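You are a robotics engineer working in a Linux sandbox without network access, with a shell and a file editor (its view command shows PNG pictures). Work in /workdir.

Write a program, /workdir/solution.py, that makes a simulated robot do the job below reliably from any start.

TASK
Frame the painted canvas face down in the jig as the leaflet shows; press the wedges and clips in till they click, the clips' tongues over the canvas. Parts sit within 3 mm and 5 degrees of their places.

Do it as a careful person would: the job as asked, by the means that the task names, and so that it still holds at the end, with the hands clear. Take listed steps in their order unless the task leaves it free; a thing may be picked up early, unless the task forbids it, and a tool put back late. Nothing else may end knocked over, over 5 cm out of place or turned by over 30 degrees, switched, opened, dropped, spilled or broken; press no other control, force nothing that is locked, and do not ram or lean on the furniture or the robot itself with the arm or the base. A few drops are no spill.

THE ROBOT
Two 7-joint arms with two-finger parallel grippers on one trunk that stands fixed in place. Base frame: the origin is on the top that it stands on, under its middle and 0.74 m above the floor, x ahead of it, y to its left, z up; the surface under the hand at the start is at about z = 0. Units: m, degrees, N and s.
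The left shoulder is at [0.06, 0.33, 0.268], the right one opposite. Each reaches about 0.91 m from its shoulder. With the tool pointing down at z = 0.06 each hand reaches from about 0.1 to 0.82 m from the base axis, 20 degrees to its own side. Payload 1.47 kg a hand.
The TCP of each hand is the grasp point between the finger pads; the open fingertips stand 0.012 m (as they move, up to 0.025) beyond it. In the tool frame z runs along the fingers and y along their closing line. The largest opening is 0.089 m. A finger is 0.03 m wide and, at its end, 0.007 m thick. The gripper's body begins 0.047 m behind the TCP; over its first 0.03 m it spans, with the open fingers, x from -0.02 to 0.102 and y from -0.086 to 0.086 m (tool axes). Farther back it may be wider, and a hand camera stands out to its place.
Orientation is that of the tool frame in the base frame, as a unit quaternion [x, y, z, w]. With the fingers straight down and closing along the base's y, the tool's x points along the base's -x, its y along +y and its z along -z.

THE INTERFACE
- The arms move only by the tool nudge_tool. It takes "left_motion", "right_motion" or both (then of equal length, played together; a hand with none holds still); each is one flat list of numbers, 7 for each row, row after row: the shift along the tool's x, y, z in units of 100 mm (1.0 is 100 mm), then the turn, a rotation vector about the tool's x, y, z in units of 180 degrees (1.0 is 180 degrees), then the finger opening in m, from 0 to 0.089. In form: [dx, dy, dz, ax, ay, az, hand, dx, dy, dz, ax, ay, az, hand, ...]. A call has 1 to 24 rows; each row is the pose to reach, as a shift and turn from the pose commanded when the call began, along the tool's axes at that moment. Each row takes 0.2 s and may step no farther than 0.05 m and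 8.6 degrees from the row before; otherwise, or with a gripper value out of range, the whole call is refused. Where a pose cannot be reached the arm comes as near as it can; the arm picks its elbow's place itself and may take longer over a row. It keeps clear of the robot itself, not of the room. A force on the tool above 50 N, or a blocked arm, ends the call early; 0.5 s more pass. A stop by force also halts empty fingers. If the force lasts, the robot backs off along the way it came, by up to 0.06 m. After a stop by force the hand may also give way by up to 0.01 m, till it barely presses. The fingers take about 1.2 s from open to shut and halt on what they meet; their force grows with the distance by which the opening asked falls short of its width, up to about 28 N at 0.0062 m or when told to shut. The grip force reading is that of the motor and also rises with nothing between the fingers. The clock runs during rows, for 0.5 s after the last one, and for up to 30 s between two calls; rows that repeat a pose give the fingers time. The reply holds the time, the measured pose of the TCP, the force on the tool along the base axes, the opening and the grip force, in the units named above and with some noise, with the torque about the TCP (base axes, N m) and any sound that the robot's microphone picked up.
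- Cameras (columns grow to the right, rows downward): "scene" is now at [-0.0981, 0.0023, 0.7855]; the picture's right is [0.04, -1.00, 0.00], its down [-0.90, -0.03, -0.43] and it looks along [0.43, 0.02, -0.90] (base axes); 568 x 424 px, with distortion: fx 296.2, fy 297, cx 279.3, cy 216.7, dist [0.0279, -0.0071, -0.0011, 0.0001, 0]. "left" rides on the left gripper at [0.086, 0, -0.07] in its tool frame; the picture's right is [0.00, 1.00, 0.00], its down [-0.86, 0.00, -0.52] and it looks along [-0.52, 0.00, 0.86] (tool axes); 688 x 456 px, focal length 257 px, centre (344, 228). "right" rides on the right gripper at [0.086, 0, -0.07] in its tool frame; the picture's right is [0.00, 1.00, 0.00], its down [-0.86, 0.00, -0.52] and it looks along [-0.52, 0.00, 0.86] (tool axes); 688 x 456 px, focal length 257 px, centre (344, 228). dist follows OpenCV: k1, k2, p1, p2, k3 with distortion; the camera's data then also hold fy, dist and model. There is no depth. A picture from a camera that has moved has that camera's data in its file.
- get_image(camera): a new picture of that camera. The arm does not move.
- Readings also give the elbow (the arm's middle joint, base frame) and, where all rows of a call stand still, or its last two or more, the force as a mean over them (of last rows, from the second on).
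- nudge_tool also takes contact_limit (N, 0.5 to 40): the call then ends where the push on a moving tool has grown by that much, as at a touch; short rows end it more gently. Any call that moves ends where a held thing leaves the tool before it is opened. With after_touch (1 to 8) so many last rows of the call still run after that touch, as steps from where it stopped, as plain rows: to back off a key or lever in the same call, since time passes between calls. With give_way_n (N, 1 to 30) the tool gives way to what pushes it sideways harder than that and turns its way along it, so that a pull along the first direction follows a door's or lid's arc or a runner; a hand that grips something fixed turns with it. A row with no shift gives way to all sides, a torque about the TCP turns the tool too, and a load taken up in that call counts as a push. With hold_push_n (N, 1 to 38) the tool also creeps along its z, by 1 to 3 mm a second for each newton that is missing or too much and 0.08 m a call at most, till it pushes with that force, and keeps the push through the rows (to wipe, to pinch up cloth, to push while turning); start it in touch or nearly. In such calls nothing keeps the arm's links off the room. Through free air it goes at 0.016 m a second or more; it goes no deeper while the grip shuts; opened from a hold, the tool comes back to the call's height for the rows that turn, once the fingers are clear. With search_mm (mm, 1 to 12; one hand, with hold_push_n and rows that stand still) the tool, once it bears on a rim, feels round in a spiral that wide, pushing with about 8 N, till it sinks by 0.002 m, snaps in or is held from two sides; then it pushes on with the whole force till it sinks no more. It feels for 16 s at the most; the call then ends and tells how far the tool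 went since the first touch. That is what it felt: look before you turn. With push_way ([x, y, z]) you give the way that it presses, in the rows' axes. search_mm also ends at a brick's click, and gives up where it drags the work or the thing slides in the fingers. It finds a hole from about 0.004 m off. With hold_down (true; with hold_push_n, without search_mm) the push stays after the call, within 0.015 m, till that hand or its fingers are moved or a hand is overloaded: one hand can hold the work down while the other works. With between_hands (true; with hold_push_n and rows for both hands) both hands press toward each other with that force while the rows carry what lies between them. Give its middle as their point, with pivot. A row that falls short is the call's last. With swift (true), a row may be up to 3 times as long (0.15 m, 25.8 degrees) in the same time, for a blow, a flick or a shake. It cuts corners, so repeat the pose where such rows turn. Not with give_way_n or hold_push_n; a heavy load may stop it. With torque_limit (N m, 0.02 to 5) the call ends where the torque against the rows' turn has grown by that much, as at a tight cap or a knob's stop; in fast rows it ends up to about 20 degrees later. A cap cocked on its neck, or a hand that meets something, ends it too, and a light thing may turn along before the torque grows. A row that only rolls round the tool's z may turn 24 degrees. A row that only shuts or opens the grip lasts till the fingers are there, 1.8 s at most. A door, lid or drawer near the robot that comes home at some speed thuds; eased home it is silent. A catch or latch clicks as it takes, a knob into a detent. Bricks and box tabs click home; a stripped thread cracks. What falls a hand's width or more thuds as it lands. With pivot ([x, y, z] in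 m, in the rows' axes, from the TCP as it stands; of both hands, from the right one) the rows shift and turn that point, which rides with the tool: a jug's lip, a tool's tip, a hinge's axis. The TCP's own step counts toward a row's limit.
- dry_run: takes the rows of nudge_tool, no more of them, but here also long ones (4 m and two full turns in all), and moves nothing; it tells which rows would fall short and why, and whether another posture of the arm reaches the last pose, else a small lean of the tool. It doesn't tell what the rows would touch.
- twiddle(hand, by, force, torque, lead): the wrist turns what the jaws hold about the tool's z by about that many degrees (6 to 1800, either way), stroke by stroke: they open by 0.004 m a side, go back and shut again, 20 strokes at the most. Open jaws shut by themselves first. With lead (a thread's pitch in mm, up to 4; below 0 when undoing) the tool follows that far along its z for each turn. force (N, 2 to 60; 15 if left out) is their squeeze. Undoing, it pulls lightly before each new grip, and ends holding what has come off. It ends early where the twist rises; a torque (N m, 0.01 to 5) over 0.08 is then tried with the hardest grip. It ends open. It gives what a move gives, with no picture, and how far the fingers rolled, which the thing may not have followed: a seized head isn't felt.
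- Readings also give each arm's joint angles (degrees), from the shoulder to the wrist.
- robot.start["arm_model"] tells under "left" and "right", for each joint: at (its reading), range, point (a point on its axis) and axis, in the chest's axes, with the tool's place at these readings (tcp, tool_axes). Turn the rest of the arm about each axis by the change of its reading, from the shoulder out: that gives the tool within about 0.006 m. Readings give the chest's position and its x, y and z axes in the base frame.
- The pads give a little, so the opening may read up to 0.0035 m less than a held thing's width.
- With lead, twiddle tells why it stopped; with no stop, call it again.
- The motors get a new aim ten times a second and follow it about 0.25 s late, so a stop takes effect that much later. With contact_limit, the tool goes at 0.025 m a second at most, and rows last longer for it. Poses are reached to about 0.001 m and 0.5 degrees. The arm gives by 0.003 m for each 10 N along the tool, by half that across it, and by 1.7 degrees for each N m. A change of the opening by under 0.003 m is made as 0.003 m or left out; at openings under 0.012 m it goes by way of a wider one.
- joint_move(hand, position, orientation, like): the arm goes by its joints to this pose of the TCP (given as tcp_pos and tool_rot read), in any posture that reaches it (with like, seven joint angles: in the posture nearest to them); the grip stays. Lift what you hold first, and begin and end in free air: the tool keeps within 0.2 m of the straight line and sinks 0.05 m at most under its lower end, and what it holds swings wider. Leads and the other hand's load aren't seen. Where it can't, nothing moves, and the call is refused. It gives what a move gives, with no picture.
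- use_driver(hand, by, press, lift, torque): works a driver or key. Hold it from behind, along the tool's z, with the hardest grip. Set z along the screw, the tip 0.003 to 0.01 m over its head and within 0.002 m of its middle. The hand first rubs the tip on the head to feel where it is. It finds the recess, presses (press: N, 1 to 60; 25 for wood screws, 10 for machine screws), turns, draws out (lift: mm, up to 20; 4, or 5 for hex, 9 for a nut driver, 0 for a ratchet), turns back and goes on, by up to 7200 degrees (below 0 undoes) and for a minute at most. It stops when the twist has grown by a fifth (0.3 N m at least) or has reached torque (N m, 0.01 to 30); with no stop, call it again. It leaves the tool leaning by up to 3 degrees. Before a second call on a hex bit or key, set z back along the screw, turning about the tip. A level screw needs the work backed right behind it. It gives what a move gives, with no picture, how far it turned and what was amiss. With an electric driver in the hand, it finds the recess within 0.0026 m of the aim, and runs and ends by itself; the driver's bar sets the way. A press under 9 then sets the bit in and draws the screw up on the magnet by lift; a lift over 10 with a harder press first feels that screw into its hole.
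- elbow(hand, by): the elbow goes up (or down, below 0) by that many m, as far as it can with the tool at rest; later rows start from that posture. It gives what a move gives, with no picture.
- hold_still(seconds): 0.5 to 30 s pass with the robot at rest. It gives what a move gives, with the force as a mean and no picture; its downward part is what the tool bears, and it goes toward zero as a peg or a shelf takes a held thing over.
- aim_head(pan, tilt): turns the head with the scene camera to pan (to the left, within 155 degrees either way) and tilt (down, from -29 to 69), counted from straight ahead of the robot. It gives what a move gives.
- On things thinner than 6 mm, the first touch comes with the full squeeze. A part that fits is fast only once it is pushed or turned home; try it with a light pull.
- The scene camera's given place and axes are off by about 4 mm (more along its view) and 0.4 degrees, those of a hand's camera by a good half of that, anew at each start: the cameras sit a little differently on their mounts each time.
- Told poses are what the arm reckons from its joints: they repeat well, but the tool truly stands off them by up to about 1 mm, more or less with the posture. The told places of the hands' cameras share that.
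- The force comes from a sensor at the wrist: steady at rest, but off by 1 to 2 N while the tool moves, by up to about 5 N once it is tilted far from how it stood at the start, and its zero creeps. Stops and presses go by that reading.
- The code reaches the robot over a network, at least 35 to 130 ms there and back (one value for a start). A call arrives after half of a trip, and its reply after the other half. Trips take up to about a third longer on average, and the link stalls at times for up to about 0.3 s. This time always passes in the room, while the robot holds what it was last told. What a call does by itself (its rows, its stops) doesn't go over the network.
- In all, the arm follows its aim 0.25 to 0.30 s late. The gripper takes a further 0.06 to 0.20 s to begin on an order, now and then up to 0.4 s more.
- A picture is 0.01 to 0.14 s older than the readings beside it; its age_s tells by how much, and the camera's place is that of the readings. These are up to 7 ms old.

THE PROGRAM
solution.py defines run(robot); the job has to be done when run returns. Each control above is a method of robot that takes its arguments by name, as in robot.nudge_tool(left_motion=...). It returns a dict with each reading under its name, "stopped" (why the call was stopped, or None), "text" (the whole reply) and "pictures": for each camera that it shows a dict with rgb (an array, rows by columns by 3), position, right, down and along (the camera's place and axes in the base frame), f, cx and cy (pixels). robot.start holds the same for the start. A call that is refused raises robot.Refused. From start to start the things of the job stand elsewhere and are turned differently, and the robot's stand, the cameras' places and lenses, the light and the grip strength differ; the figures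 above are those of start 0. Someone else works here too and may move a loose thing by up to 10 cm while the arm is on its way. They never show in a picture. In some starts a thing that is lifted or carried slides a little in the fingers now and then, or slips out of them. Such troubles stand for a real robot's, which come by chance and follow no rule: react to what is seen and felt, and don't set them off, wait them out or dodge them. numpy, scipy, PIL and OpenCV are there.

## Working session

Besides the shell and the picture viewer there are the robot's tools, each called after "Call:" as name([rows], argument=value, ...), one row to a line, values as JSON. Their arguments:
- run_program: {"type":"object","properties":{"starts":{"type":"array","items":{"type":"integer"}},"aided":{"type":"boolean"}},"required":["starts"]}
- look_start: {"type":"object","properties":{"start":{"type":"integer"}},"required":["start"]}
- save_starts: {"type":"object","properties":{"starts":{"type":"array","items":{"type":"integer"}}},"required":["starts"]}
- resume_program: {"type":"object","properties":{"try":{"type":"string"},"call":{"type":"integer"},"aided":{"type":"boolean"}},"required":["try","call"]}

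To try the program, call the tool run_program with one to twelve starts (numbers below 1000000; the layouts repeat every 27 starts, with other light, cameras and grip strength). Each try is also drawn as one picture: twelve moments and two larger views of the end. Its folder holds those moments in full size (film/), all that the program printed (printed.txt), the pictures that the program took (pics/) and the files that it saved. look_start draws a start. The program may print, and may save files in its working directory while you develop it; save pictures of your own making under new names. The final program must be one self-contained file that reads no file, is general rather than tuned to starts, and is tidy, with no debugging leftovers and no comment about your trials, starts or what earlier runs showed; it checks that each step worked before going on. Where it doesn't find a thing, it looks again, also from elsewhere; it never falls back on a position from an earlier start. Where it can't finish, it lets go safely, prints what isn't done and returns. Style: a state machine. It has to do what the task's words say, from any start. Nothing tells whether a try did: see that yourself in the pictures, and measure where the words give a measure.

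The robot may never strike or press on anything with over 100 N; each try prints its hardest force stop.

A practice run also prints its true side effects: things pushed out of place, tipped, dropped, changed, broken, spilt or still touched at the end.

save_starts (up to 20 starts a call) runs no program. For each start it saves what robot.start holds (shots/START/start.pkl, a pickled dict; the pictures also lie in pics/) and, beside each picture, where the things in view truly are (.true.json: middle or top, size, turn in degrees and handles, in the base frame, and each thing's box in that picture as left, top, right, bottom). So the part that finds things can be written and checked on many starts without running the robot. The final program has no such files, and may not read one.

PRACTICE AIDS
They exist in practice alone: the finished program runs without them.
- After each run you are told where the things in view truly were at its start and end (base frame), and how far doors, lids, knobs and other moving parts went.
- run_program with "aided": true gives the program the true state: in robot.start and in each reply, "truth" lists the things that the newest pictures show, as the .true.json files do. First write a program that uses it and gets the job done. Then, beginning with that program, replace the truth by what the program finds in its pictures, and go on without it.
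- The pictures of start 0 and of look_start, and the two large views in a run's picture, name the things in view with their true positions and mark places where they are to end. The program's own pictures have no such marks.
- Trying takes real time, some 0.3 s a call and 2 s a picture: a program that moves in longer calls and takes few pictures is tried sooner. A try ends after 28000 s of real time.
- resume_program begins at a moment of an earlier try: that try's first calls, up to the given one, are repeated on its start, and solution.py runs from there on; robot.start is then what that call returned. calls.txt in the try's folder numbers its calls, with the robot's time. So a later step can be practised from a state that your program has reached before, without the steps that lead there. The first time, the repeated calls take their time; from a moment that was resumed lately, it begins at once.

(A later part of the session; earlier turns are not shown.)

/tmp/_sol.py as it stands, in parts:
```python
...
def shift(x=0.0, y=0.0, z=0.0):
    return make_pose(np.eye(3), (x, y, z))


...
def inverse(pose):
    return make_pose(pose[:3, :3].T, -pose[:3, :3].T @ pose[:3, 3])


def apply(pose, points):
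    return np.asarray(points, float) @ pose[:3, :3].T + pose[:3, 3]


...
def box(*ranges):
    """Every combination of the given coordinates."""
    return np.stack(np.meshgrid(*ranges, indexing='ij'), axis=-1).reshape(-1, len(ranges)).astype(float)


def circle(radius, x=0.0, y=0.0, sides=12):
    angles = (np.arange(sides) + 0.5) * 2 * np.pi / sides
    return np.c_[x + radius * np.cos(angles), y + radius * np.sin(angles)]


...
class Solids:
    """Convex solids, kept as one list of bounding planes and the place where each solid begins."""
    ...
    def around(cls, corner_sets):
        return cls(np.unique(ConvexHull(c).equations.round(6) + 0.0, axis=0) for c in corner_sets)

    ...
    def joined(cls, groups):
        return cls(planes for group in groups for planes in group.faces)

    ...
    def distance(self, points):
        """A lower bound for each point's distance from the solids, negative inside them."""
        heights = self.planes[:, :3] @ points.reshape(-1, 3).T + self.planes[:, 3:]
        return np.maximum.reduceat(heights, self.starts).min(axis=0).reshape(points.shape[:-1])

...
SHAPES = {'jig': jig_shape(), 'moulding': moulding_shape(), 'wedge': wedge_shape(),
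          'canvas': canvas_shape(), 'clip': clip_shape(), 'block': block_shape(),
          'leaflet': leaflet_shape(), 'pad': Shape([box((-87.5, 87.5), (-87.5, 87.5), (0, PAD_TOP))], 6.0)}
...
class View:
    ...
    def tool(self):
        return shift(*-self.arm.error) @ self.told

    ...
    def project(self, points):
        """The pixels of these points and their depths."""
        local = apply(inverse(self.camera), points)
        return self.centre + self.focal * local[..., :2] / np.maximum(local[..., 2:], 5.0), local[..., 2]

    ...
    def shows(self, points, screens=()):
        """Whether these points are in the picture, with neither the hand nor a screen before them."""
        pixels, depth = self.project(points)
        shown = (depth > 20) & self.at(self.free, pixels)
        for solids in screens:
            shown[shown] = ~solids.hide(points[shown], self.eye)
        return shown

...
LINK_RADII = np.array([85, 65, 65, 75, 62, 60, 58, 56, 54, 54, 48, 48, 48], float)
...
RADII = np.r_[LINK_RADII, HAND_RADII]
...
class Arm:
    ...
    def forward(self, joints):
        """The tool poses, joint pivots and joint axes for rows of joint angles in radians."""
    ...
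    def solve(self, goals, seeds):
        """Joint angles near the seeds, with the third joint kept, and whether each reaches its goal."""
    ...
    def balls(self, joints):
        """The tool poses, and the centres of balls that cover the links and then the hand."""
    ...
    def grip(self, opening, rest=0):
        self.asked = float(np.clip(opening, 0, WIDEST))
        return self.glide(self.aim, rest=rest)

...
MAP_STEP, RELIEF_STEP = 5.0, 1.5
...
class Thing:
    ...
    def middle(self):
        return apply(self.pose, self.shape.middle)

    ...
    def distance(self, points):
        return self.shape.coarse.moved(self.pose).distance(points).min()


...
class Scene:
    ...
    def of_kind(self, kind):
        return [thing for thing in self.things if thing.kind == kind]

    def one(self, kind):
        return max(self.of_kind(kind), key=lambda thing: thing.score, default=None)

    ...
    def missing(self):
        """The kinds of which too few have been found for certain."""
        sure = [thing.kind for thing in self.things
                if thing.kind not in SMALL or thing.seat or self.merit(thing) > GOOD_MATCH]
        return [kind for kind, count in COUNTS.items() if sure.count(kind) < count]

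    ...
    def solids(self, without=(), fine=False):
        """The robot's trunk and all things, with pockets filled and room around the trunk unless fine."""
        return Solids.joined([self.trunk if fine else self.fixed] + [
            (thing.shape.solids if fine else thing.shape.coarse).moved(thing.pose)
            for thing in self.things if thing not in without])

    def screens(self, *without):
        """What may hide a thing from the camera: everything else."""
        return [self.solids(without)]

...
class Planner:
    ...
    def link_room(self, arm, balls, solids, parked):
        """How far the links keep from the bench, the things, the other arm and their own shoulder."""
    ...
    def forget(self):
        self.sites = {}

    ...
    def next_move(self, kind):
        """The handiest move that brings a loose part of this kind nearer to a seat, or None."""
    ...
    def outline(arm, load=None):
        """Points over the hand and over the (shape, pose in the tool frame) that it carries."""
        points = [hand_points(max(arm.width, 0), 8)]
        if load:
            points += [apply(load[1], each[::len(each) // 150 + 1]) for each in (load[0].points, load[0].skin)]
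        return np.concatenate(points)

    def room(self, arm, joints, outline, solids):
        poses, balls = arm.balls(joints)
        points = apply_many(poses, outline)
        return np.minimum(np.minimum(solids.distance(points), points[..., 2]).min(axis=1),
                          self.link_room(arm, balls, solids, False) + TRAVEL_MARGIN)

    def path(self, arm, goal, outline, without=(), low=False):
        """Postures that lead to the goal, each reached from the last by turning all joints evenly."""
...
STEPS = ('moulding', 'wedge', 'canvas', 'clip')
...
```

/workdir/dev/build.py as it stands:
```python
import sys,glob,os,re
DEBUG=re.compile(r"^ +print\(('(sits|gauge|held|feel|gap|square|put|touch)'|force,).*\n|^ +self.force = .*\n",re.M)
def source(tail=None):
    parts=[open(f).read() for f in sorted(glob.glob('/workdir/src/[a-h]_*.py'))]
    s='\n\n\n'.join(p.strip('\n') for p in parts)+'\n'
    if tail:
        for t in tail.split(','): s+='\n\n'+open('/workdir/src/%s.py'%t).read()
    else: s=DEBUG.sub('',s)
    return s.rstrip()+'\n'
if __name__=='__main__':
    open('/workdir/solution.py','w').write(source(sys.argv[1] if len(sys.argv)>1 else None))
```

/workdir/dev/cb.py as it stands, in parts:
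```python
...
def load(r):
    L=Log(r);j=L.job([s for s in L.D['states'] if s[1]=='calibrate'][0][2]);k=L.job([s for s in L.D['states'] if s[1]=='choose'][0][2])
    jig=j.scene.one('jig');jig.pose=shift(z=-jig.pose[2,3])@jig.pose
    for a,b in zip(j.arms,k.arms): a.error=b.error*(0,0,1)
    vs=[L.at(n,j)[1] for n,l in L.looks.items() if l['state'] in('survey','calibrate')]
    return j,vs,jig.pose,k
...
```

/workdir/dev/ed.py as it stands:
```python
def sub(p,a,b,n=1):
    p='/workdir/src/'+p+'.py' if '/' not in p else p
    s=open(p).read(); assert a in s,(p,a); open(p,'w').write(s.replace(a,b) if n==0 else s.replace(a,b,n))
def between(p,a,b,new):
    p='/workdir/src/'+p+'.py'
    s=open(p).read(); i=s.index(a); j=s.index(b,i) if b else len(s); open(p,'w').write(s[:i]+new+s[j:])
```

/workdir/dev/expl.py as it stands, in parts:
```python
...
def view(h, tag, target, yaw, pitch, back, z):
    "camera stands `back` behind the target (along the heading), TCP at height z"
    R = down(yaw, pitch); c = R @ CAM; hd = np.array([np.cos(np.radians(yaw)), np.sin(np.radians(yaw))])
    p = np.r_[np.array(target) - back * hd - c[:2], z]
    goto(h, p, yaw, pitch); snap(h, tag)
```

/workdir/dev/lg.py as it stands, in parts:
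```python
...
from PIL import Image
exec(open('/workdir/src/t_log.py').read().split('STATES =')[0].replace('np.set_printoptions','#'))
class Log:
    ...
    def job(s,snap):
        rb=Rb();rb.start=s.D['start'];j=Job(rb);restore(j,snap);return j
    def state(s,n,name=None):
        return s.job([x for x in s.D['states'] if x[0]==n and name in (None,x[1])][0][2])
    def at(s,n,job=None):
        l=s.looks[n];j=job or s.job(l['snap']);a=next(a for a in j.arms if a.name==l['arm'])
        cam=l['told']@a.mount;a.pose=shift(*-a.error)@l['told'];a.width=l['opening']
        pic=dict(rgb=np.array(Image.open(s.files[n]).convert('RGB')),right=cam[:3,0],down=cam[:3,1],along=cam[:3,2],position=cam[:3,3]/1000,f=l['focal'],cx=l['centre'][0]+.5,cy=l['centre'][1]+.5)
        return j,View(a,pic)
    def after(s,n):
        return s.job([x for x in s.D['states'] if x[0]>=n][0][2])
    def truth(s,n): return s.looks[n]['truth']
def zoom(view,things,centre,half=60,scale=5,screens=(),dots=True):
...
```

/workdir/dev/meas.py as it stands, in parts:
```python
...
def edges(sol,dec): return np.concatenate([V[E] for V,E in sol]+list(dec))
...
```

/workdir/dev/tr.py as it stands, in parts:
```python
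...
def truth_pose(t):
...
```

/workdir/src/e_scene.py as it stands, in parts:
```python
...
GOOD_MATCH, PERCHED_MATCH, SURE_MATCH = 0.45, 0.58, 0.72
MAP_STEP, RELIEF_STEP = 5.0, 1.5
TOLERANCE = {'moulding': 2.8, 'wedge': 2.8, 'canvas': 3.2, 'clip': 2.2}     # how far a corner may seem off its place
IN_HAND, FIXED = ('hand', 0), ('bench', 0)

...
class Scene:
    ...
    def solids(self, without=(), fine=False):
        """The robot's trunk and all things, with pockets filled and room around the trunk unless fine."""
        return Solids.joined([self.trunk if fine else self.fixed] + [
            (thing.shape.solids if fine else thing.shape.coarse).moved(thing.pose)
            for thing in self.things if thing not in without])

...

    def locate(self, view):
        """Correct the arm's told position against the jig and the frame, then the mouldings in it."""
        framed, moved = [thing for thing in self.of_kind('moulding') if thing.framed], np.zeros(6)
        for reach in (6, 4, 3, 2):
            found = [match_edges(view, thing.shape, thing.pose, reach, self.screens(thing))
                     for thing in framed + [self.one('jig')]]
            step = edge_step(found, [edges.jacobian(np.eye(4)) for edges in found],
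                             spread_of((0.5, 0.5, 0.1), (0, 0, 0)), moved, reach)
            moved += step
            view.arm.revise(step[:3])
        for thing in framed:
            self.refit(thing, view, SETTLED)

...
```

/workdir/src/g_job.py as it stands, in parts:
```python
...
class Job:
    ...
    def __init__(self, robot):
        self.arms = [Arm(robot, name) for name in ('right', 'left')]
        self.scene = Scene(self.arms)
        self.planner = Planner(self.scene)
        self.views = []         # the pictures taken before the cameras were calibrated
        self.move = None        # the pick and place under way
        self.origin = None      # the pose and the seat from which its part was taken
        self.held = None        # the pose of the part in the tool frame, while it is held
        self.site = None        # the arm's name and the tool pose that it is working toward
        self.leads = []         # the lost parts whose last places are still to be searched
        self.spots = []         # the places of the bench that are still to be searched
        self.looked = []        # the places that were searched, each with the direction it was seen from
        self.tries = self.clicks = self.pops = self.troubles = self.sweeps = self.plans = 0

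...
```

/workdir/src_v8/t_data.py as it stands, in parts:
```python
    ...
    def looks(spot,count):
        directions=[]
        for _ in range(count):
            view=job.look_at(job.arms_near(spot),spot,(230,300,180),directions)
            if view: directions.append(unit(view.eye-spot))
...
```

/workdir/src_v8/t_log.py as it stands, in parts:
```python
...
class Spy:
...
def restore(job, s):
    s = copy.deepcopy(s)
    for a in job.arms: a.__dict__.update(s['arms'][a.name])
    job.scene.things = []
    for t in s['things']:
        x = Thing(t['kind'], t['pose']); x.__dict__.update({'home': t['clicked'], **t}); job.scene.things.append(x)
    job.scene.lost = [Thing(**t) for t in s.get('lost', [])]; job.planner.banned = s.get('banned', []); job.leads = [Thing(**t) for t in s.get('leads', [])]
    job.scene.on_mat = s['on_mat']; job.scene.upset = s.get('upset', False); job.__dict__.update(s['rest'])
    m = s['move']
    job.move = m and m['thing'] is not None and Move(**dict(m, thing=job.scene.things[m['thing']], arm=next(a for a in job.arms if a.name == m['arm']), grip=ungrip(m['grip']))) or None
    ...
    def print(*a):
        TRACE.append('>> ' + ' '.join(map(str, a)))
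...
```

```bash
cd /workdir/dev; ./ts.sh '056*'; n=$(grep -n "did not get through" ../runs/056_start105/trace.txt | head -1 | cut -d: -f1); sed -n "$((n-14)),$((n+16))p" ../runs/056_start105/trace.txt | cut -c1-230;  n=$(grep -n "clip is not in the fingers" ../runs/056_start105/trace.txt | head -1 | cut -d: -f1); sed -n "$((n-12)),$((n+3))p" ../runs/056_start105/trace.txt | cut -c1-160
```

```text
056_start105  S1 |49 mo(316,34)>mo2 l c0.0 |70 mo(292,112)>mo1 r c0.1 |90 mo(329,-432)>mo0 r c0.9 |108 mo(227,-342)>mo3 r c3.5 |126 we(436,397)>we1 l12 c1.0 |151 we(474,165)>we2 r22 c2.5 t1 |185 we(109,-7)>we0 r12 c4.0 t1 t2 t3 t4 t5 t6 t7 t8 t9 t10 t11 !wedge does not go into its seat |253 we(68,87)>we3 l22 c6.5 |288 we(112,-6)>we0 r12 c7.0 |310 ca(277,-602)>ca0 r c0.2 |325 cl(381,206)>bl0 l36 c5.6 |345 cl(281,274)>cl2 r16 c0.2 !clip is not in the fingers |357 cl(357,337)>bl0 r36 c4.9 |376 cl(280,273)>cl2 r16 c0.2 |398 cl(592,172)>bl0 l36 c6.0 !left arm did not get through: stopped (left h |416 cl(594,172)>bl0 l36 c5.5 |435 cl(264,274)>cl1 r16 c0.2 |459 cl(357,148)>mat l36 c13.6 |475 cl(305,45)>bl0 l36 c5.0 f2.5 |495 cl(265,263)>cl0 r16 c0.6 |520 cl(61,161)>mat r20 c8.0 |536 cl(300,40)>bl0 r36 c4.8 |555 cl(280,273)>cl3 l16 c1.2 
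== choose @398 cpu61
== approach @398 cpu63 clip [592. 172.   8.]->('block', 0) left w36 cost6.0
399 t720 nudge l  p[300.1 620.2 330. ] F[-0.4  0.1 -0.1] w45.1  
400 t722 joint r  p[ 299.3 -338.   223. ] F[ 0.7  0.8 -0.4] w0.0  
401 t724 joint r  p[ 299.7 -619.6  329.8] F[ 0.7  0.6 -0.4] w0.0  
402 t727 joint l  p[608.2 179.4  78. ] F[-0.4  0.  -0.1] w45.1  
403 look left
== grasp @403 cpu64
404 t730 nudge l  p[609.5 179.1  61.8] F[-0.3  0.   0.1] w44.8  
405 t733 nudge l cont=3.0 p[609.4 179.1  29.6] F[-0.3 -0.2  0.1] w44.8  
406 t734 nudge l  p[609.6 179.1  29.3] F[-0.5  0.   0.3] w36.0  
== carry @406 cpu64
407 t736 nudge l  p[609.9 179.1  59.2] F[-0.2  0.  -0.3] w36.0  
408 t739 joint l  p[591.4 211.7  64.2] F[-0.2  0.1 -0.1] w36.0 stopped (left hand): the arm was blocked (hand on something outside); the commanded pose is now the measured one {'the left wrist leant on something, up to 49 N': '', 
>> Trouble: the left arm did not get through: stopped (left hand): the arm was blocked (hand on something outside); the commanded pose is now the measured one
== recover @408 cpu64
== carry @408 cpu64
409 t740 nudge l  p[591.5 211.5  93.9] F[-0.4 -0.1  0. ] w36.0  {'hardest press of base, trunk or arm so far': '48 N', 'stops so far': 1}
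410 t741 joint l  p[610.3 179.4  80.9] F[-0.3  0.  -0.2] w36.0  {'hardest press of base, trunk or arm so far': '48 N', 'stops so far': 1}
== sight @410 cpu64
411 look left
>> held clip [ 0.03 -0.02 -0.   -0.28  0.01 -0.  ] 0.75 err [-0.34  0.16  0.  ]
== set_down @411 cpu64
412 t743 nudge l  p[609.6 178.6  54.9] F[-0.1  0.   0. ] w36.0  {'hardest press of base, trunk or arm so far': '48 N', 'stops so far': 1}
413 t746 nudge l cont=3.0 p[610.2 178.9  29.6] F[-0.1  0.   0.4] w36.0 TOUCH {'hardest press of base, trunk or arm so far': '48 N', 'stops so far': 1}
== release @413 cpu64
414 t748 nudge l  p[610.2 178.9  29.5] F[-0.4  0.2 -0.2] w44.8  {'hardest press of base, trunk or arm so far': '48 N', 'stops so far': 1}
415 t749 nudge l  p[609.5 178.8  77.5] F[-0.4  0.1 -0.1] w44.8  {'hardest press of base, trunk or arm so far': '48 N', 'stops so far': 1}
== check @415 cpu64
416 look left
>> put True [-0.15 -0.   -0.03 -0.   -0.51  0.  ] 0.65
346 t617 nudge r  p[ 299.9 -619.4  329.7] F[ 0.5  0.4 -0.5] w24.8  
347 t621 joint l  p[299.6 620.4 330.1] F[-0.1  0.  -0.4] w45.1  
348 t624 joint r  p[ 428.6 -236.2  208.9] F[ 0.4  0.5 -0.6] w24.8  
349 t626 joint r  p[274.  269.3  89.2] F[ 0.3  0.7 -0.5] w24.8  
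350 look right
== grasp @350 cpu53
351 t628 nudge r  p[270.3 270.3  72. ] F[ 0.5  0.6 -0.4] w24.8  
352 t631 nudge r cont=3.0 p[272.3 269.   40.5] F[ 0.5  0.6 -0.5] w24.8  
353 t633 nudge r  p[272.3 269.1  40.6] F[0.4 0.3 0. ] w16.0  
== carry @353 cpu53
354 t634 nudge r  p[272.5 269.6  70.1] F[ 0.4  0.6 -0.3] w16.0  
355 t636 joint r  p[321.  145.5 105.4] F[ 2.1 -0.3 -0.4] w0.0 stopped (right hand): the held thing left the tool; the commanded pose is now the measured one 
>> Trouble: the clip is not in the fingers
== recover @355 cpu53
356 t638 nudge r  p[319.4 148.3 105.3] F[ 0.4  0.4 -0.4] w24.8  
357 look right
```

```bash
cd /workdir/dev; grep "^408 " ../runs/056_start105/trace.txt; grep -l "leant\|blocked" ../runs/*/trace.txt | tr '\n' ' '; cat > t77.py <<'P'
from lg import *
L=Log('056_start105');j=L.state(406,'carry');sc,pl=j.scene,j.planner;m=j.move;a=m.arm
print('joints at grasp',np.degrees(a.joints).round(1),'pick',np.degrees(m.pick).round(1),'place',np.degrees(m.place).round(1))
j2=L.state(408,'recover');b=j2.move.arm;print('stop',np.degrees(b.joints).round(1));print(b.pose.round(2))
q=a.solve(shift(z=30)@a.pose,a.joints[None])[0][0];a.joints=q;a.pose=shift(z=30)@a.pose
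route=pl.path(a,m.place,pl.outline(a,(m.thing.shape,j.held)),[m.thing],True);print(np.degrees(route).round(1))
for s in np.linspace(0,1,11):
    qq=q+s*(route[0]-q);P,B=a.balls(qq[None]);print(round(s,1),P[0,:3,3].round(),(B[0,3:13,2]-LINK_RADII[3:]).round(),pl.link_room(a,B,sc.solids(),False).round())
P,B=a.balls(b.joints[None]);print(np.c_[B[0],RADII].round());print((sc.solids().distance(B[0])-RADII).round())
print(sc.one('leaflet').pose.round(2))
P
python3 t77.py
```

```text
408 t739 joint l  p[591.4 211.7  64.2] F[-0.2  0.1 -0.1] w36.0 stopped (left hand): the arm was blocked (hand on something outside); the commanded pose is now the measured one {'the left wrist leant on something, up to 49 N': '', 'hardest press of base, trunk or arm so far': '48 N', 'stops so far': 1}
../runs/056_start105/trace.txt joints at grasp [11.  46.2  0.2 81.6 11.4 69.3 28. ] pick [11.1 41.9  0.  80.7 11.4 74.5 29.2] place [ -39.7   30.    30.   126.8   10.2   92.7 -159.9]
stop [ 1.6 44.5  6.7 79.8 10.5 79.7 -3.6]
[[  0.91  -0.06  -0.42 591.74]
 [ -0.16  -0.96  -0.21 211.54]
 [ -0.39   0.26  -0.88  64.2 ]
 [  0.     0.     0.     1.  ]]
[[  -1.    53.     7.6   65.6    9.4   91.4  -15.8]
 [ -39.7   30.    30.   126.8   10.2   92.7 -159.9]]
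0.0 [610. 179.  59.] [369. 433. 390. 347. 303. 266. 254. 265. 223. 181.] [13.]
0.1 [610. 184.  59.] [365. 430. 387. 345. 302. 265. 254. 263. 221. 179.] [18.]
0.2 [609. 188.  59.] [361. 427. 385. 343. 301. 265. 253. 261. 219. 177.] [24.]
0.3 [609. 193.  59.] [357. 423. 382. 341. 300. 265. 252. 258. 217. 176.] [30.]
0.4 [608. 198.  60.] [353. 420. 379. 339. 298. 265. 251. 256. 215. 175.] [37.]
0.5 [608. 204.  60.] [349. 416. 376. 337. 297. 264. 250. 254. 213. 173.] [43.]
0.6 [607. 209.  61.] [345. 413. 374. 335. 296. 264. 249. 252. 212. 172.] [50.]
0.7 [606. 215.  62.] [341. 409. 371. 333. 295. 264. 249. 249. 210. 171.] [58.]
0.8 [605. 221.  63.] [336. 405. 368. 331. 293. 264. 248. 247. 209. 170.] [66.]
0.9 [605. 227.  64.] [332. 402. 365. 329. 292. 264. 247. 245. 207. 169.] [74.]
1.0 [603. 233.  66.] [328. 398. 362. 327. 291. 264. 246. 243. 205. 168.] [82.]
[[ 60. 330. 268.  85.]
 [145. 325. 328.  65.]
 [230. 321. 389.  65.]
 [302. 317. 441.  75.]
 [364. 314. 492.  62.]
 [430. 303. 447.  60.]
 [495. 292. 403.  58.]
 [561. 281. 358.  56.]
 [626. 236. 321.  54.]
 [626. 304. 305.  54.]
 [705. 267. 303.  48.]
 [686. 258. 263.  48.]
 [667. 249. 223.  48.]
 [638. 234. 161.  60.]
 [663. 227. 140.  90.]
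 [600. 216.  82.  60.]]
[-149.  -44.   41.  104.  179.  146.  128.  111.   61.  129.   89.   82.   75.   52.   11.    6.]
[[   0.99   -0.12    0.    464.62]
 [   0.12    0.99   -0.   -110.76]
 [  -0.      0.      1.      0.  ]
 [   0.      0.      0.      1.  ]]
```

```bash
cd /workdir/dev; cat > t78.py <<'P'
from lg import *
L=Log('056_start105')
ims=[]
for n in list(L.looks)[:6]+[403]:
    j,v=L.at(n);im=(255*(bgr(dict(rgb=v.rgb))/255.)**0.55).astype(np.uint8)
    for x,c in ((700,(255,255,0)),(750,(0,0,255)),(800,(0,255,255))):
        pts=box((x,),np.arange(-900,900,25),(0,));px,d=v.project(pts)
        for p in px[d>20]: cv2.circle(im,tuple(int(k) for k in p),1,c,-1)
    ims.append(im)
cv2.imwrite('/tmp/c.png',np.vstack([np.hstack([ims[0],ims[2]]),np.hstack([ims[4],ims[6]])]))
P
python3 t78.py
```

```text
(no output)
```

View /tmp/c.png

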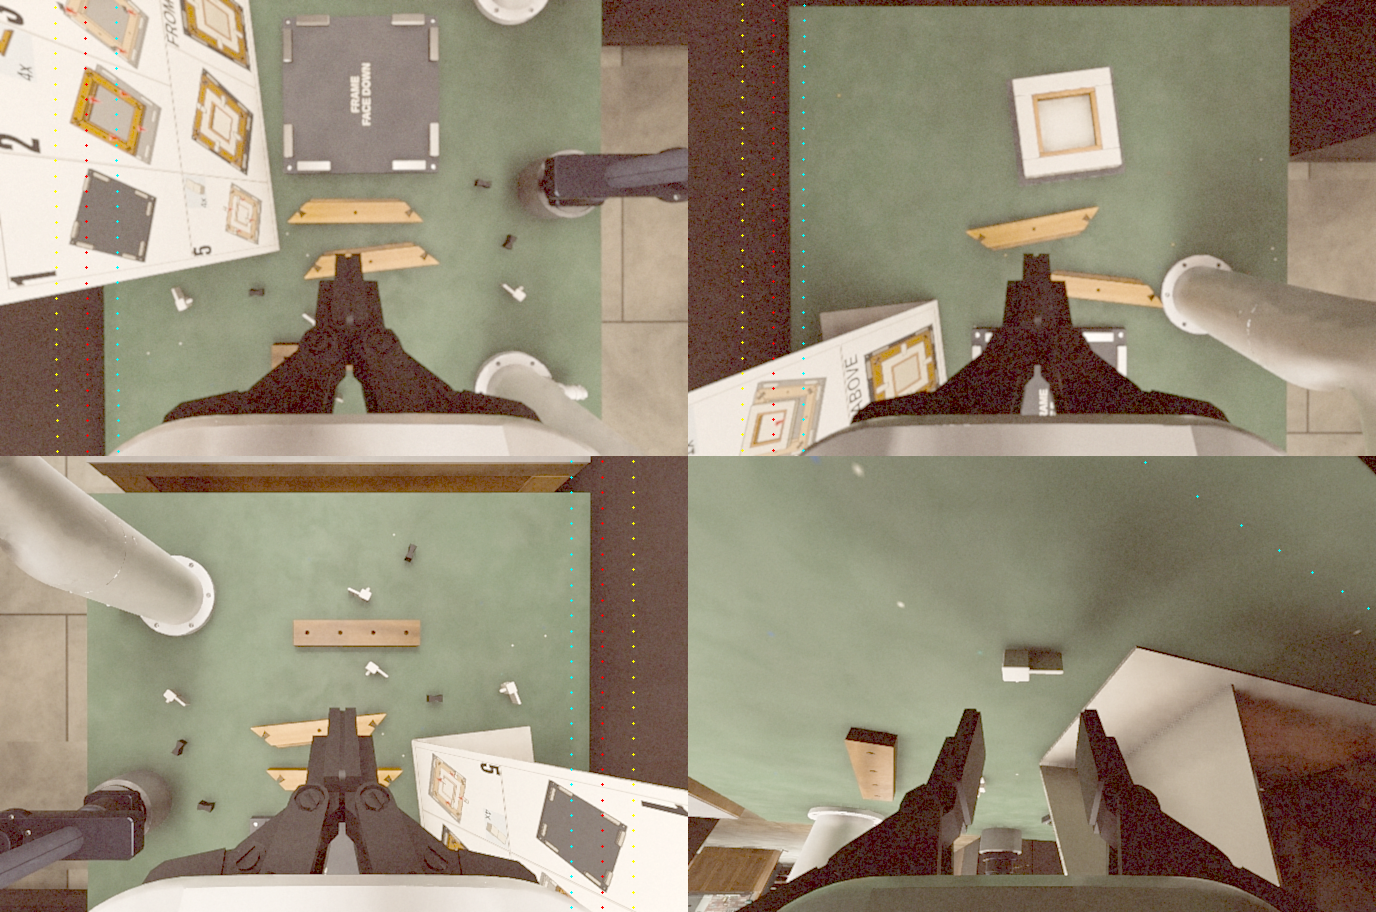

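```bash
cd /workdir/dev; cat > t79.py <<'P'
from lg import *
import sys
for r in sorted(glob.glob('/workdir/runs/0[2-5]*/log.pkl')):
    name=r.split('/')[3]
    if name[:3] not in('027','031','049','050','054','056'): continue
    L=Log(name);edges=[]
    try: j=L.job(L.D['states'][-1][2])
    except Exception as e: print(name,e);continue
    for n in list(L.looks)[:6]:
        jj,v=L.at(n);a=next(x for x in j.arms if x.name==v.arm.name);v.arm.correction=a.correction
        for y in range(-700,701,50):
            pts=box(np.arange(500,900,2.),(y,),(0,));sh=v.shows(pts,j.scene.screens());g=v.at(v.colours['mat'],v.project(pts)[0])>0.5
            if sh[40:160].all() and g[40:60].all() and not g[-20:].any(): edges.append(pts[np.flatnonzero(g)[-1],0])
    qs={a.name:[] for a in j.arms}
    for n,nm,s in L.D['states']:
        for k in qs: qs[k]+=[s['arms'][k]['joints']]
    mx=0
    for a in j.arms:
        q=np.array(qs[a.name]+list(a.trail));B=a.balls(q)[1];mx=max(mx,(B[:,:13,0]+RADII[:13]).max())
    sc=j.scene
    print(name,'jig',sc.one('jig').middle[:2].round(),'edge',np.round(np.percentile(edges,[10,50,90])) if edges else None,len(edges),'cells',sc.cells[sc.on_mat,0].max(),'links',round(mx),flush=True)
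P
timeout 550 python3 t79.py
```

```text
027_start1 jig [ 305. -101.] edge [726. 731. 734.] 30 cells 740.0 links 616
027_start15 jig [ 305. -200.] edge [728. 730. 730.] 32 cells 720.0 links 568
027_start19 jig [255. -49.] edge [678. 680. 682.] 33 cells 680.0 links 666
027_start23 jig [ 305. -100.] edge [728. 730. 730.] 30 cells 740.0 links 576
027_start4 jig [ 304. -101.] edge [728. 730. 732.] 33 cells 720.0 links 575
027_start9 jig [ 306. -100.] edge [730. 730. 732.] 30 cells 740.0 links 543
031_start0 jig [305.  -0.] edge [726. 728. 730.] 32 cells 740.0 links 574
031_start15 jig [ 305. -200.] edge [728. 730. 730.] 31 cells 720.0 links 588
031_start19 jig [255. -49.] edge [678. 680. 682.] 31 cells 680.0 links 645
031_start2 jig [ 305. -100.] edge [728. 730. 730.] 33 cells 740.0 links 619
031_start23 jig [ 305. -100.] edge [730. 731. 738.] 28 cells 720.0 links 661
031_start4 jig [ 305. -101.] edge [728. 730. 732.] 33 cells 740.0 links 563
049_start10 jig [305.   0.] edge [726. 728. 730.] 31 cells 720.0 links 629
049_start12 jig [305.  -1.] edge [728. 730. 730.] 31 cells 720.0 links 605
049_start3 jig [305. 200.] edge [726. 728. 732.] 31 cells 720.0 links 583
049_start6 jig [ 306. -100.] edge [728. 731. 732.] 34 cells 740.0 links 669
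049_start7 jig [ 305. -100.] edge [728. 730. 732.] 34 cells 740.0 links 572
049_start8 jig [ 305. -200.] edge [728. 730. 730.] 30 cells 720.0 links 635
050_start14 jig [304. 200.] edge [724. 726. 728.] 33 cells 740.0 links 567
050_start20 jig [ 305. -199.] edge [728. 730. 730.] 32 cells 740.0 links 632
050_start24 jig [ 305. -151.] edge [728. 728. 731.] 27 cells 720.0 links 744
050_start25 jig [255. -49.] edge [678. 678. 680.] 34 cells 680.0 links 579
050_start26 jig [ 305. -200.] edge [726. 730. 732.] 37 cells 720.0 links 618
050_start48 jig [ 305. -100.] edge [726. 728. 730.] 34 cells 740.0 links 649
054_start27 jig [305.   1.] edge [728. 730. 730.] 31 cells 740.0 links 539
054_start32 jig [ 305. -101.] edge [730. 730. 730.] 34 cells 740.0 links 588
054_start44 jig [ 305. -100.] edge [730. 730. 732.] 35 cells 720.0 links 594
054_start45 jig [ 305. -100.] edge [726. 730. 730.] 31 cells 720.0 links 626
054_start49 jig [305. 200.] edge [728. 730. 732.] 40 cells 720.0 links 660
054_start52 jig [255. -51.] edge [676. 680. 680.] 30 cells 740.0 links 566
056_start105 jig [ 305. -150.] edge [728. 730. 730.] 29 cells 720.0 links 753
```

```bash
cd /workdir; python3 - <<'P'
import cv2,numpy as np,glob
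ims=[cv2.imread(f) for f in ['runs/056_start105/film/00_0s.png',sorted(glob.glob('runs/054_start52/film/*'))[-1]]]
ims=[(255*(cv2.GaussianBlur(i,(3,3),0)/255.)**0.4).astype(np.uint8) for i in ims]
cv2.imwrite('/tmp/c.png',np.hstack(ims));print(ims[0].shape)
P
```

```text
(400, 640, 3)
```

View /tmp/c.png

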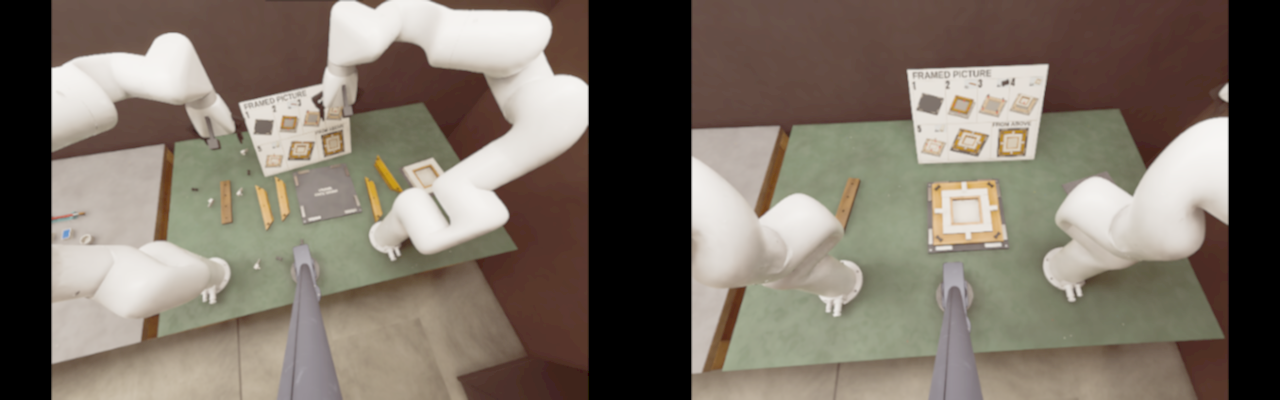

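```bash
cd /workdir; cat > dev/t80.py <<'P'
import cv2,numpy as np,json,sys
out=[]
for r,jig in (('056_start105',(305,-150)),('054_start49',(305,200))):
    f='/workdir/runs/%s/pics/000_scene'%r;d=json.load(open(f+'.json'));im=cv2.imread(f+'.png')
    im=(255*(cv2.GaussianBlur(im,(3,3),0)/255.)**0.45).astype(np.uint8)
    R=np.array([d['right'],d['down'],d['along']]);K=np.array([[d['f'],0,d['cx']],[0,d['fy'],d['cy']],[0,0,1]])
    def draw(p,c):
        q=(np.array(p)/1000-d['position'])@R.T;q=q[(q[:,2]>.1)&(np.abs(q[:,:2]).max(axis=1)<1.2*q[:,2])]
        if len(q):
          for u in cv2.projectPoints(q,np.zeros(3),np.zeros(3),K,np.array(d['dist']))[0][:,0]: cv2.circle(im,(int(u[0]),int(u[1])),1,c,-1)
    for dy,c in ((-700,(255,255,0)),(-900,(0,0,255)),(-1100,(0,255,255)),(-1300,(255,0,255))):
        draw([(x,jig[1]+dy,-740) for x in range(-600,800,40)],c)
    draw([(x,jig[1]-700,0) for x in range(-100,740,40)],(255,0,0));draw([(x,jig[1]+700,0) for x in range(-100,740,40)],(255,0,0))
    out.append(im)
cv2.imwrite('/tmp/c.png',np.hstack(out))
P
python3 dev/t80.py
```

```text
(no output)
```

View /tmp/c.png

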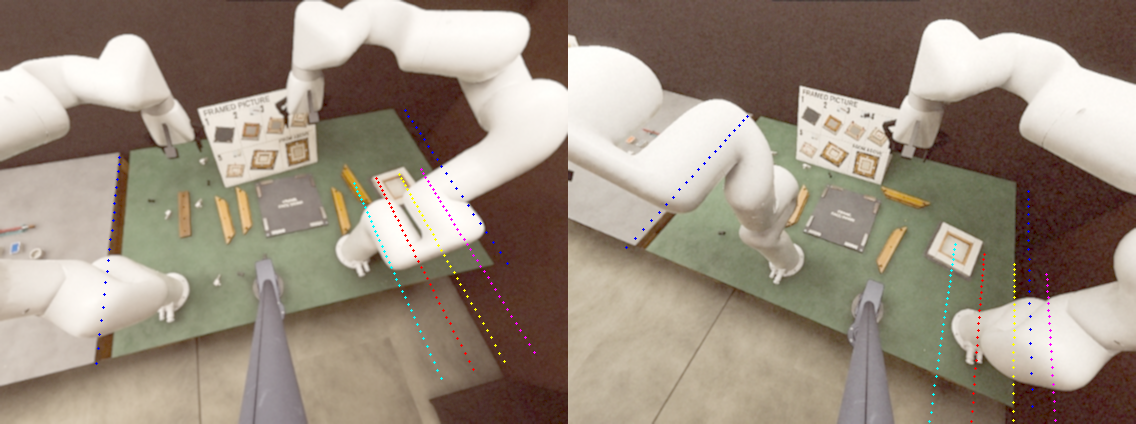

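```bash
cd /workdir/dev; python3 - <<'P'
from ed import *
sub('e_scene',"""    def locate(self, view):
""","""    def add_walls(self):
        \"\"\"The bench stands in a corner: one wall is right behind its mat, another some way off its right end.\"\"\"
        mat = self.cells[self.on_mat]
        if len(mat):
            behind, right = np.percentile(mat[:, 0], 99) + 10, np.percentile(mat[:, 1], 1) - SIDE_WALL_GAP
            walls = [box((behind, 2000), (-2000, 2000), (-500, 2000)), box((-2000, 2000), (-2000, right), (-500, 2000))]
            self.fixed = Solids.joined([self.fixed, Solids.around(walls)])

    def locate(self, view):
""")
sub('e_scene',"""MAP_STEP, RELIEF_STEP = 5.0, 1.5
""","""MAP_STEP, RELIEF_STEP = 5.0, 1.5
SIDE_WALL_GAP = 380.0
""")
sub('g_job',"""        self.views = []
        return self.choose

    def touch_plate""","""        self.scene.add_walls()
        self.views = []
        return self.choose

    def touch_plate""")
sub('e_scene','''"""The robot's trunk and all things, with pockets filled and room around the trunk unless fine."""''','''"""The robot's trunk and all things; unless fine, with the walls, room around the trunk and pockets filled."""''')
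s=open('/workdir/src/t_log.py').read()
s=s.replace("job.scene.on_mat = s['on_mat'];","job.scene.on_mat = s['on_mat']; job.scene.add_walls();")
open('/workdir/src/t_log.py','w').write(s)
P
python3 build.py t_log,t_x
cat > p3.py <<'P'
# offline planner from logged first snapshots
from lg import *
import multiprocessing as mp,sys,time
def one(name):
    L=Log(name);j=L.job([x for x in L.D['states'] if x[1]=='choose'][0][2]);sc,pl=j.scene,j.planner;t0=time.time()
    mat=sc.cells[sc.on_mat];out='%s wall %d %d %s'%(name,np.percentile(mat[:,0],99)+10,np.percentile(mat[:,1],1)-380-sc.one('jig').middle[1],sc.missing() or '')
    for a in sc.arms:
        a.joints=a.home;a.pose=a.forward(a.home[None])[0][0];a.trail=[]
        if pl.room(a,a.home[None],pl.outline(a),sc.solids())[0]<30: out+=' HOMETIGHT'
    count=0
    for kind in STEPS:
        for _ in range(24):
            loose=[t for t in sc.of_kind(kind) if t.loose]
            if not loose or (kind!='moulding' and len([t for t in sc.of_kind('moulding') if t.seat])<4): break
            pl.forget();m=pl.next_move(kind);count+=1
            if not m: out+=' STUCK %s %s'%(kind,[t.middle.round()[:2] for t in loose]);break
            a=m.arm;a.width=m.grip.width;note=''
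            try:
                pl.path(a,m.pick,pl.outline(a));a.joints=m.pick
                pl.path(a,m.place,pl.outline(a,(m.thing.shape,inverse(m.grip.pose))),[m.thing],True)
            except Trouble as e: note=' NOPATH'
            a.joints=a.home
            if note or m.thing.middle[0]>530: out+=' |%s%s %s%s w%.0f%s c%.0f%s'%(kind[:2],tuple(map(int,m.thing.middle[:2])),a.name[0],m.seat[0][:2] if m.seat else 'mat',m.grip.width,' ROUGH'*m.grip.pinch.rough,m.cost,note)
            m.thing.pose,m.thing.seat=m.outcome,m.seat
    return out+' n%d T%d'%(count,time.time()-t0)
if __name__=='__main__':
    for o in mp.Pool(2).imap(one,sys.argv[1:]): print(o,flush=True)
P
timeout 570 python3 p3.py 056_start105 031_start19 031_start23 049_start6 054_start49 050_start48 054_start52 049_start8 050_start20 049_start10 054_start45 050_start14 049_start3 050_start26
```

```text
056_start105 wall 730 -1029 ['wedge'] |we(70, 86) rmat w22 c13 NOPATH |cl(593, 171) lmat w20 ROUGH c5 n20 T145
031_start19 wall 690 -1030  |cl(24, 170) lbl w36 c11 NOPATH n20 T170
031_start23 wall 730 -1020 ['wedge'] |cl(614, 230) lbl w36 c5 |cl(557, 157) lbl w36 c6 STUCK clip [array([460., 120.]), array([100., -40.])] n25 T292
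049_start6 wall 750 -1079  |cl(566, 330) lbl w36 c6 n19 T104
054_start49 wall 730 -1020  n18 T69
050_start48 wall 730 -1019 ['moulding'] n3 T6
054_start52 wall 750 -1129  n19 T117
```

```bash
cd /workdir/dev; python3 - <<'P'
from ed import *
between('e_scene',"    def add_walls(self):","    def locate(self, view):",'''    def add_walls(self, views):
        """The bench stands in a corner: one wall is right behind its mat, another some way off its right end."""
        votes = sum((view.at(view.colours['mat'], view.project(self.cells)[0]) - 0.6)
                    * view.shows(self.cells, self.screens()) for view in views)
        mat = self.cells[votes > 0]
        if len(mat):
            behind, right = np.percentile(mat[:, 0], 99) + 10, np.percentile(mat[:, 1], 1) - SIDE_WALL_GAP
            walls = [box((behind, 2000), (-2000, 2000), (-500, 2000)), box((-2000, 2000), (-2000, right), (-500, 2000))]
            self.fixed = Solids.joined([self.fixed, Solids.around(walls)])

''')
sub('g_job',"self.scene.add_walls()","self.scene.add_walls(self.views)")
s=open('/workdir/src/t_log.py').read()
s=s.replace(" job.scene.add_walls();"," jig = job.scene.one('jig'); job.scene.fixed = Solids.joined([job.scene.fixed] + ([Solids.around([box((jig.middle[0] + 425, 2000), (-2000, 2000), (-500, 2000))])] if jig else []));")
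open('/workdir/src/t_log.py','w').write(s)
P
python3 build.py t_log,t_x; sed -n '/def add_walls/,/def locate/p' ../src/e_scene.py
cat > t81.py <<'P'
from lg import *
for r in sorted(glob.glob('/workdir/runs/0[2-5]*/log.pkl')):
    name=r.split('/')[3]
    if name[:3] not in('027','031','049','050','054','056'): continue
    L=Log(name);n0,_,s=[x for x in L.D['states'] if x[1]=='choose'][0];j=L.job(s)
    views=[]
    for n in L.looks:
        if n<=n0:
            a=next(x for x in j.arms if x.name==L.looks[n]['arm']);views.append(L.at(n,j)[1])
    j.scene.add_walls(views);f=j.scene.fixed.faces[-2:];jig=j.scene.one('jig').middle
    print(name[4:],int(f[0][f[0][:,0]<-.9][0,3]-jig[0]),int(-f[1][f[1][:,1]>.9][0,3]-jig[1]),end=' | ',flush=True)
P
timeout 550 python3 t81.py
```

```text
    def add_walls(self, views):
        """The bench stands in a corner: one wall is right behind its mat, another some way off its right end."""
        votes = sum((view.at(view.colours['mat'], view.project(self.cells)[0]) - 0.6)
                    * view.shows(self.cells, self.screens()) for view in views)
        mat = self.cells[votes > 0]
        if len(mat):
            behind, right = np.percentile(mat[:, 0], 99) + 10, np.percentile(mat[:, 1], 1) - SIDE_WALL_GAP
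            walls = [box((behind, 2000), (-2000, 2000), (-500, 2000)), box((-2000, 2000), (-2000, right), (-500, 2000))]
            self.fixed = Solids.joined([self.fixed, Solids.around(walls)])

    def locate(self, view):
start1 424 -1019 | start15 424 -1002 | start19 415 -1030 | start23 425 -1019 | start4 425 -1019 | start9 424 -1020 | start0 425 -1019 | start15 424 -999 | start19 415 -1030 | start2 424 -1019 | start23 425 -1020 | start4 425 -1019 | start10 425 -1020 | start12 425 -1019 | start3 425 -1020 | start6 423 -1019 | start7 425 -1020 | start8 425 -1020 | start14 425 -1019 | start20 425 -1015 | start24 425 -1029 | start25 415 -1011 | start26 425 -999 | start48 425 -1019 | start27 424 -1020 | start32 425 -1019 | start44 425 -1019 | start45 425 -1019 | start49 424 -1020 | start52 415 -1029 | start105 424 -1029 | 
```

```bash
cd /workdir/dev; awk '/== approach @185/,/== approach @253/' ../runs/056_start105/trace.txt | grep ">>\|cont=8\|w1[0-9].[0-9] *$" | cut -c1-100 | head -24; awk '/== approach @288/,/== approach @310/' ../runs/056_start105/trace.txt | grep ">>\|cont=8" | cut -c1-100
cat > t82.py <<'P'
from lg import *
ims=[]
for run,ns in (('056_start105',(185,253)),('050_start26',(157,226))):
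    L=Log(run);row=[]
    looks=[n for n in L.looks if ns[0]<n<ns[1] and L.looks[n]['state']=='sight'][:3]
    for n in looks:
        j,v=L.at(n);a=L.after(n);t=a.move.thing
        m=a.move;print(run,n,'lean',round(math.degrees(math.acos(-v.tool[2,2]))),[ (x['name'],x.get('middle'),x.get('turn')) for x in L.truth(n) if 'wedge' in x['name'] and x['middle'][2]>0.04],t.middle.round(1))
        row.append(zoom(v,[t],t.middle,45,4,dots=False))
    ims.append(np.hstack(row))
cv2.imwrite('/tmp/c.png',np.vstack(ims))
P
python3 t82.py
```

```text
191 t342 nudge r  p[110.7  -5.8  33.3] F[0.4 0.5 0.2] w12.0  
192 t343 nudge r  p[110.5  -5.9  63.3] F[ 0.4  0.6 -0.4] w12.0  
193 t346 joint r  p[ 393.3 -238.9  103. ] F[ 0.4  0.9 -0.3] w12.0  
>> held wedge [ 0.13 -0.07  0.11 -0.   -0.    0.  ] 0.64 err [-1.21  0.12  0.34]
195 t348 nudge r  p[ 388.6 -235.1   74.9] F[ 0.4  0.6 -0.1] w12.0  
>> feel -0.6 [0.4 0.6 0.2]
197 t352 nudge r  p[ 389.4 -234.8   68.8] F[ 0.3  0.5 -0.3] w12.0  
198 t353 joint r  p[ 395.3 -239.4   69.5] F[ 0.1  0.8 -0.3] w12.0  
199 t356 nudge r cont=8.0 p[ 395.4 -239.4   62.3] F[0.1 0.7 0.3] w12.0 TOUCH 
>> gap wedge ('wedge', 0) 0 10.1 2.2 [0.1 0.7 0.3]
200 t358 nudge r  p[ 394.9 -240.1   81.6] F[ 0.5  0.7 -0.4] w12.0  
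>> held wedge [-0.48  0.01 -0.42 -0.    0.    0.  ] 0.58 err [ 0.49 -0.59  0.67]
202 t359 nudge r  p[ 389.9 -234.6   74.6] F[ 0.4  0.6 -0.3] w12.0  
>> feel -0.3 [0.3 0.6 0.1]
204 t364 nudge r  p[ 390.1 -234.6   68.4] F[ 0.2  0.7 -0.6] w12.0  
205 t364 joint r  p[ 395.7 -239.1   69.1] F[ 0.4  0.6 -0.5] w12.0  
206 t367 nudge r cont=8.0 p[ 396.  -238.8   62.2] F[0.1 0.6 0.4] w12.0 TOUCH 
>> gap wedge ('wedge', 0) 1 9.9 2.2 [0.1 0.6 0.4]
207 t368 nudge r  p[ 395.2 -239.4   82.4] F[ 0.3  0.5 -0.6] w12.0  
208 t369 joint r  p[ 395.5 -239.    69.3] F[ 0.5  0.2 -0.5] w12.0  
209 t372 nudge r cont=8.0 p[ 395.8 -239.4   62.3] F[0.5 0.4 0.3] w12.0 TOUCH 
>> gap wedge ('wedge', 0) 2 10.0 2.2 [0.5 0.4 0.3]
210 t373 nudge r  p[ 395.7 -239.7   82.8] F[ 0.3  0.3 -0.6] w12.0  
211 t374 joint r  p[ 395.  -238.4   69.3] F[ 0.2  0.4 -0.2] w12.0  
>> held wedge [ 0.27 -0.09  0.23  0.    0.02 -0.  ] 0.77 err [ 0.23 -0.56  0.67]
>> feel 0.4 [ 0.4  0.5 -0.1]
302 t537 nudge r cont=8.0 p[ 394.6 -238.4   54.2] F[ 0.4  0.6 -0.3] w12.0  
>> gap wedge ('wedge', 0) 0 1.6 2.2 [ 0.4  0.6 -0.3]
>> square [ 1.13 -0.73 -0.  ] [-1.8  1.4 -0.3] None
>> touch 1.1
>> 24.0 -0.6 [-11.1  -2.6  25.7] 1Traceback (most recent call last):
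  File "/workdir/dev/t82.py", line 8, in <module>
    m=a.move;print(run,n,'lean',round(math.degrees(math.acos(-v.tool[2,2]))),[ (x['name'],x.get('middle'),x.get('turn')) for x in L.truth(n) if 'wedge' in x['name'] and x['middle'][2]>0.04],t.middle.round(1))
                                                                                                                                                                         ~^^^^^^^^^^
KeyError: 'middle'
```

View /tmp/c.png

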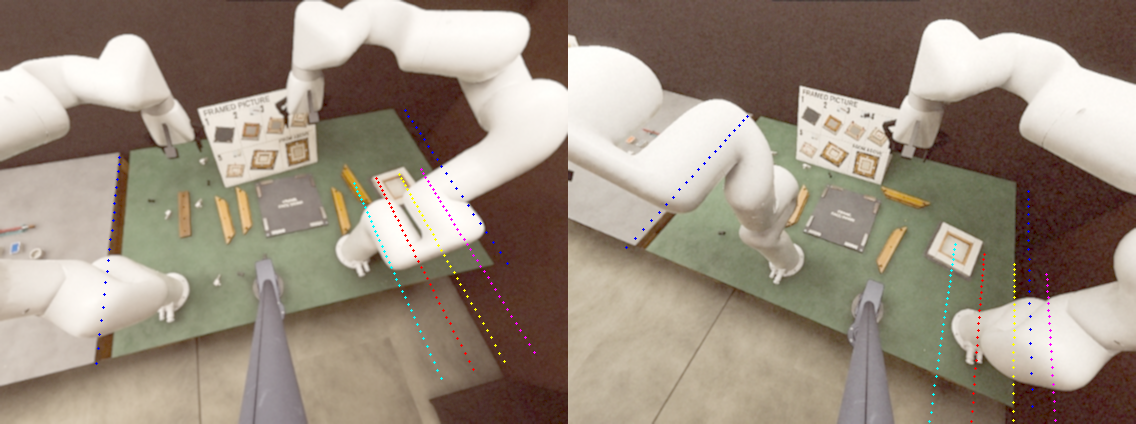

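```bash
cd /workdir/dev; cat > t82.py <<'P'
from lg import *
ims=[]
for run,ns in (('056_start105',(185,253)),('050_start26',(157,226))):
    L=Log(run);row=[]
    looks=[n for n in L.looks if ns[0]<n<ns[1] and L.looks[n]['state']=='sight'][:3]
    for n in looks:
        j,v=L.at(n);a=L.after(n);t=a.move.thing
        tr=[truth_pose(x) for x in L.truth(n)]
        print(run,n,'lean',round(math.degrees(math.acos(-v.tool[2,2]))),'est',t.middle.round(1),[apply(P,SHAPES[k].middle).round(1) for k,P in tr if k=='wedge' and P[2,3]>30])
        row.append(zoom(v,[t],t.middle,45,4,dots=False))
    print([(P[:2,3].round(1),round(math.degrees(math.atan2(P[1,0],P[0,0])),1)) for k,P in tr if k=='moulding'],a.scene.one('jig').middle)
    ims.append(np.hstack(row))
cv2.imwrite('/tmp/c.png',np.vstack(ims))
P
python3 t82.py
```

```text
056_start105 194 lean 0 est [ 395.  -238.6   77.3] [array([ 394. , -238. ,   77.5])]
056_start105 201 lean 0 est [ 394.1 -239.9   55.7] [array([ 396. , -240. ,   56.5])]
056_start105 217 lean 0 est [ 395.2 -239.8   56.3] [array([ 397. , -239. ,   56.5])]
[(array([304. , -42.5]), 180.0), (array([ 412.5, -150. ]), 90.0), (array([ 197.5, -150. ]), -90.0), (array([ 306. , -257.5]), 0.0)] [ 305.   -150.21    9.55]
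050_start26 167 lean 0 est [ 217.3 -109.5   79. ] []
050_start26 174 lean 0 est [ 215.4 -111.2   56.7] []
050_start26 190 lean 0 est [ 214.6 -110.4   56.6] []
[] [ 304.63 -200.38    9.55]
```

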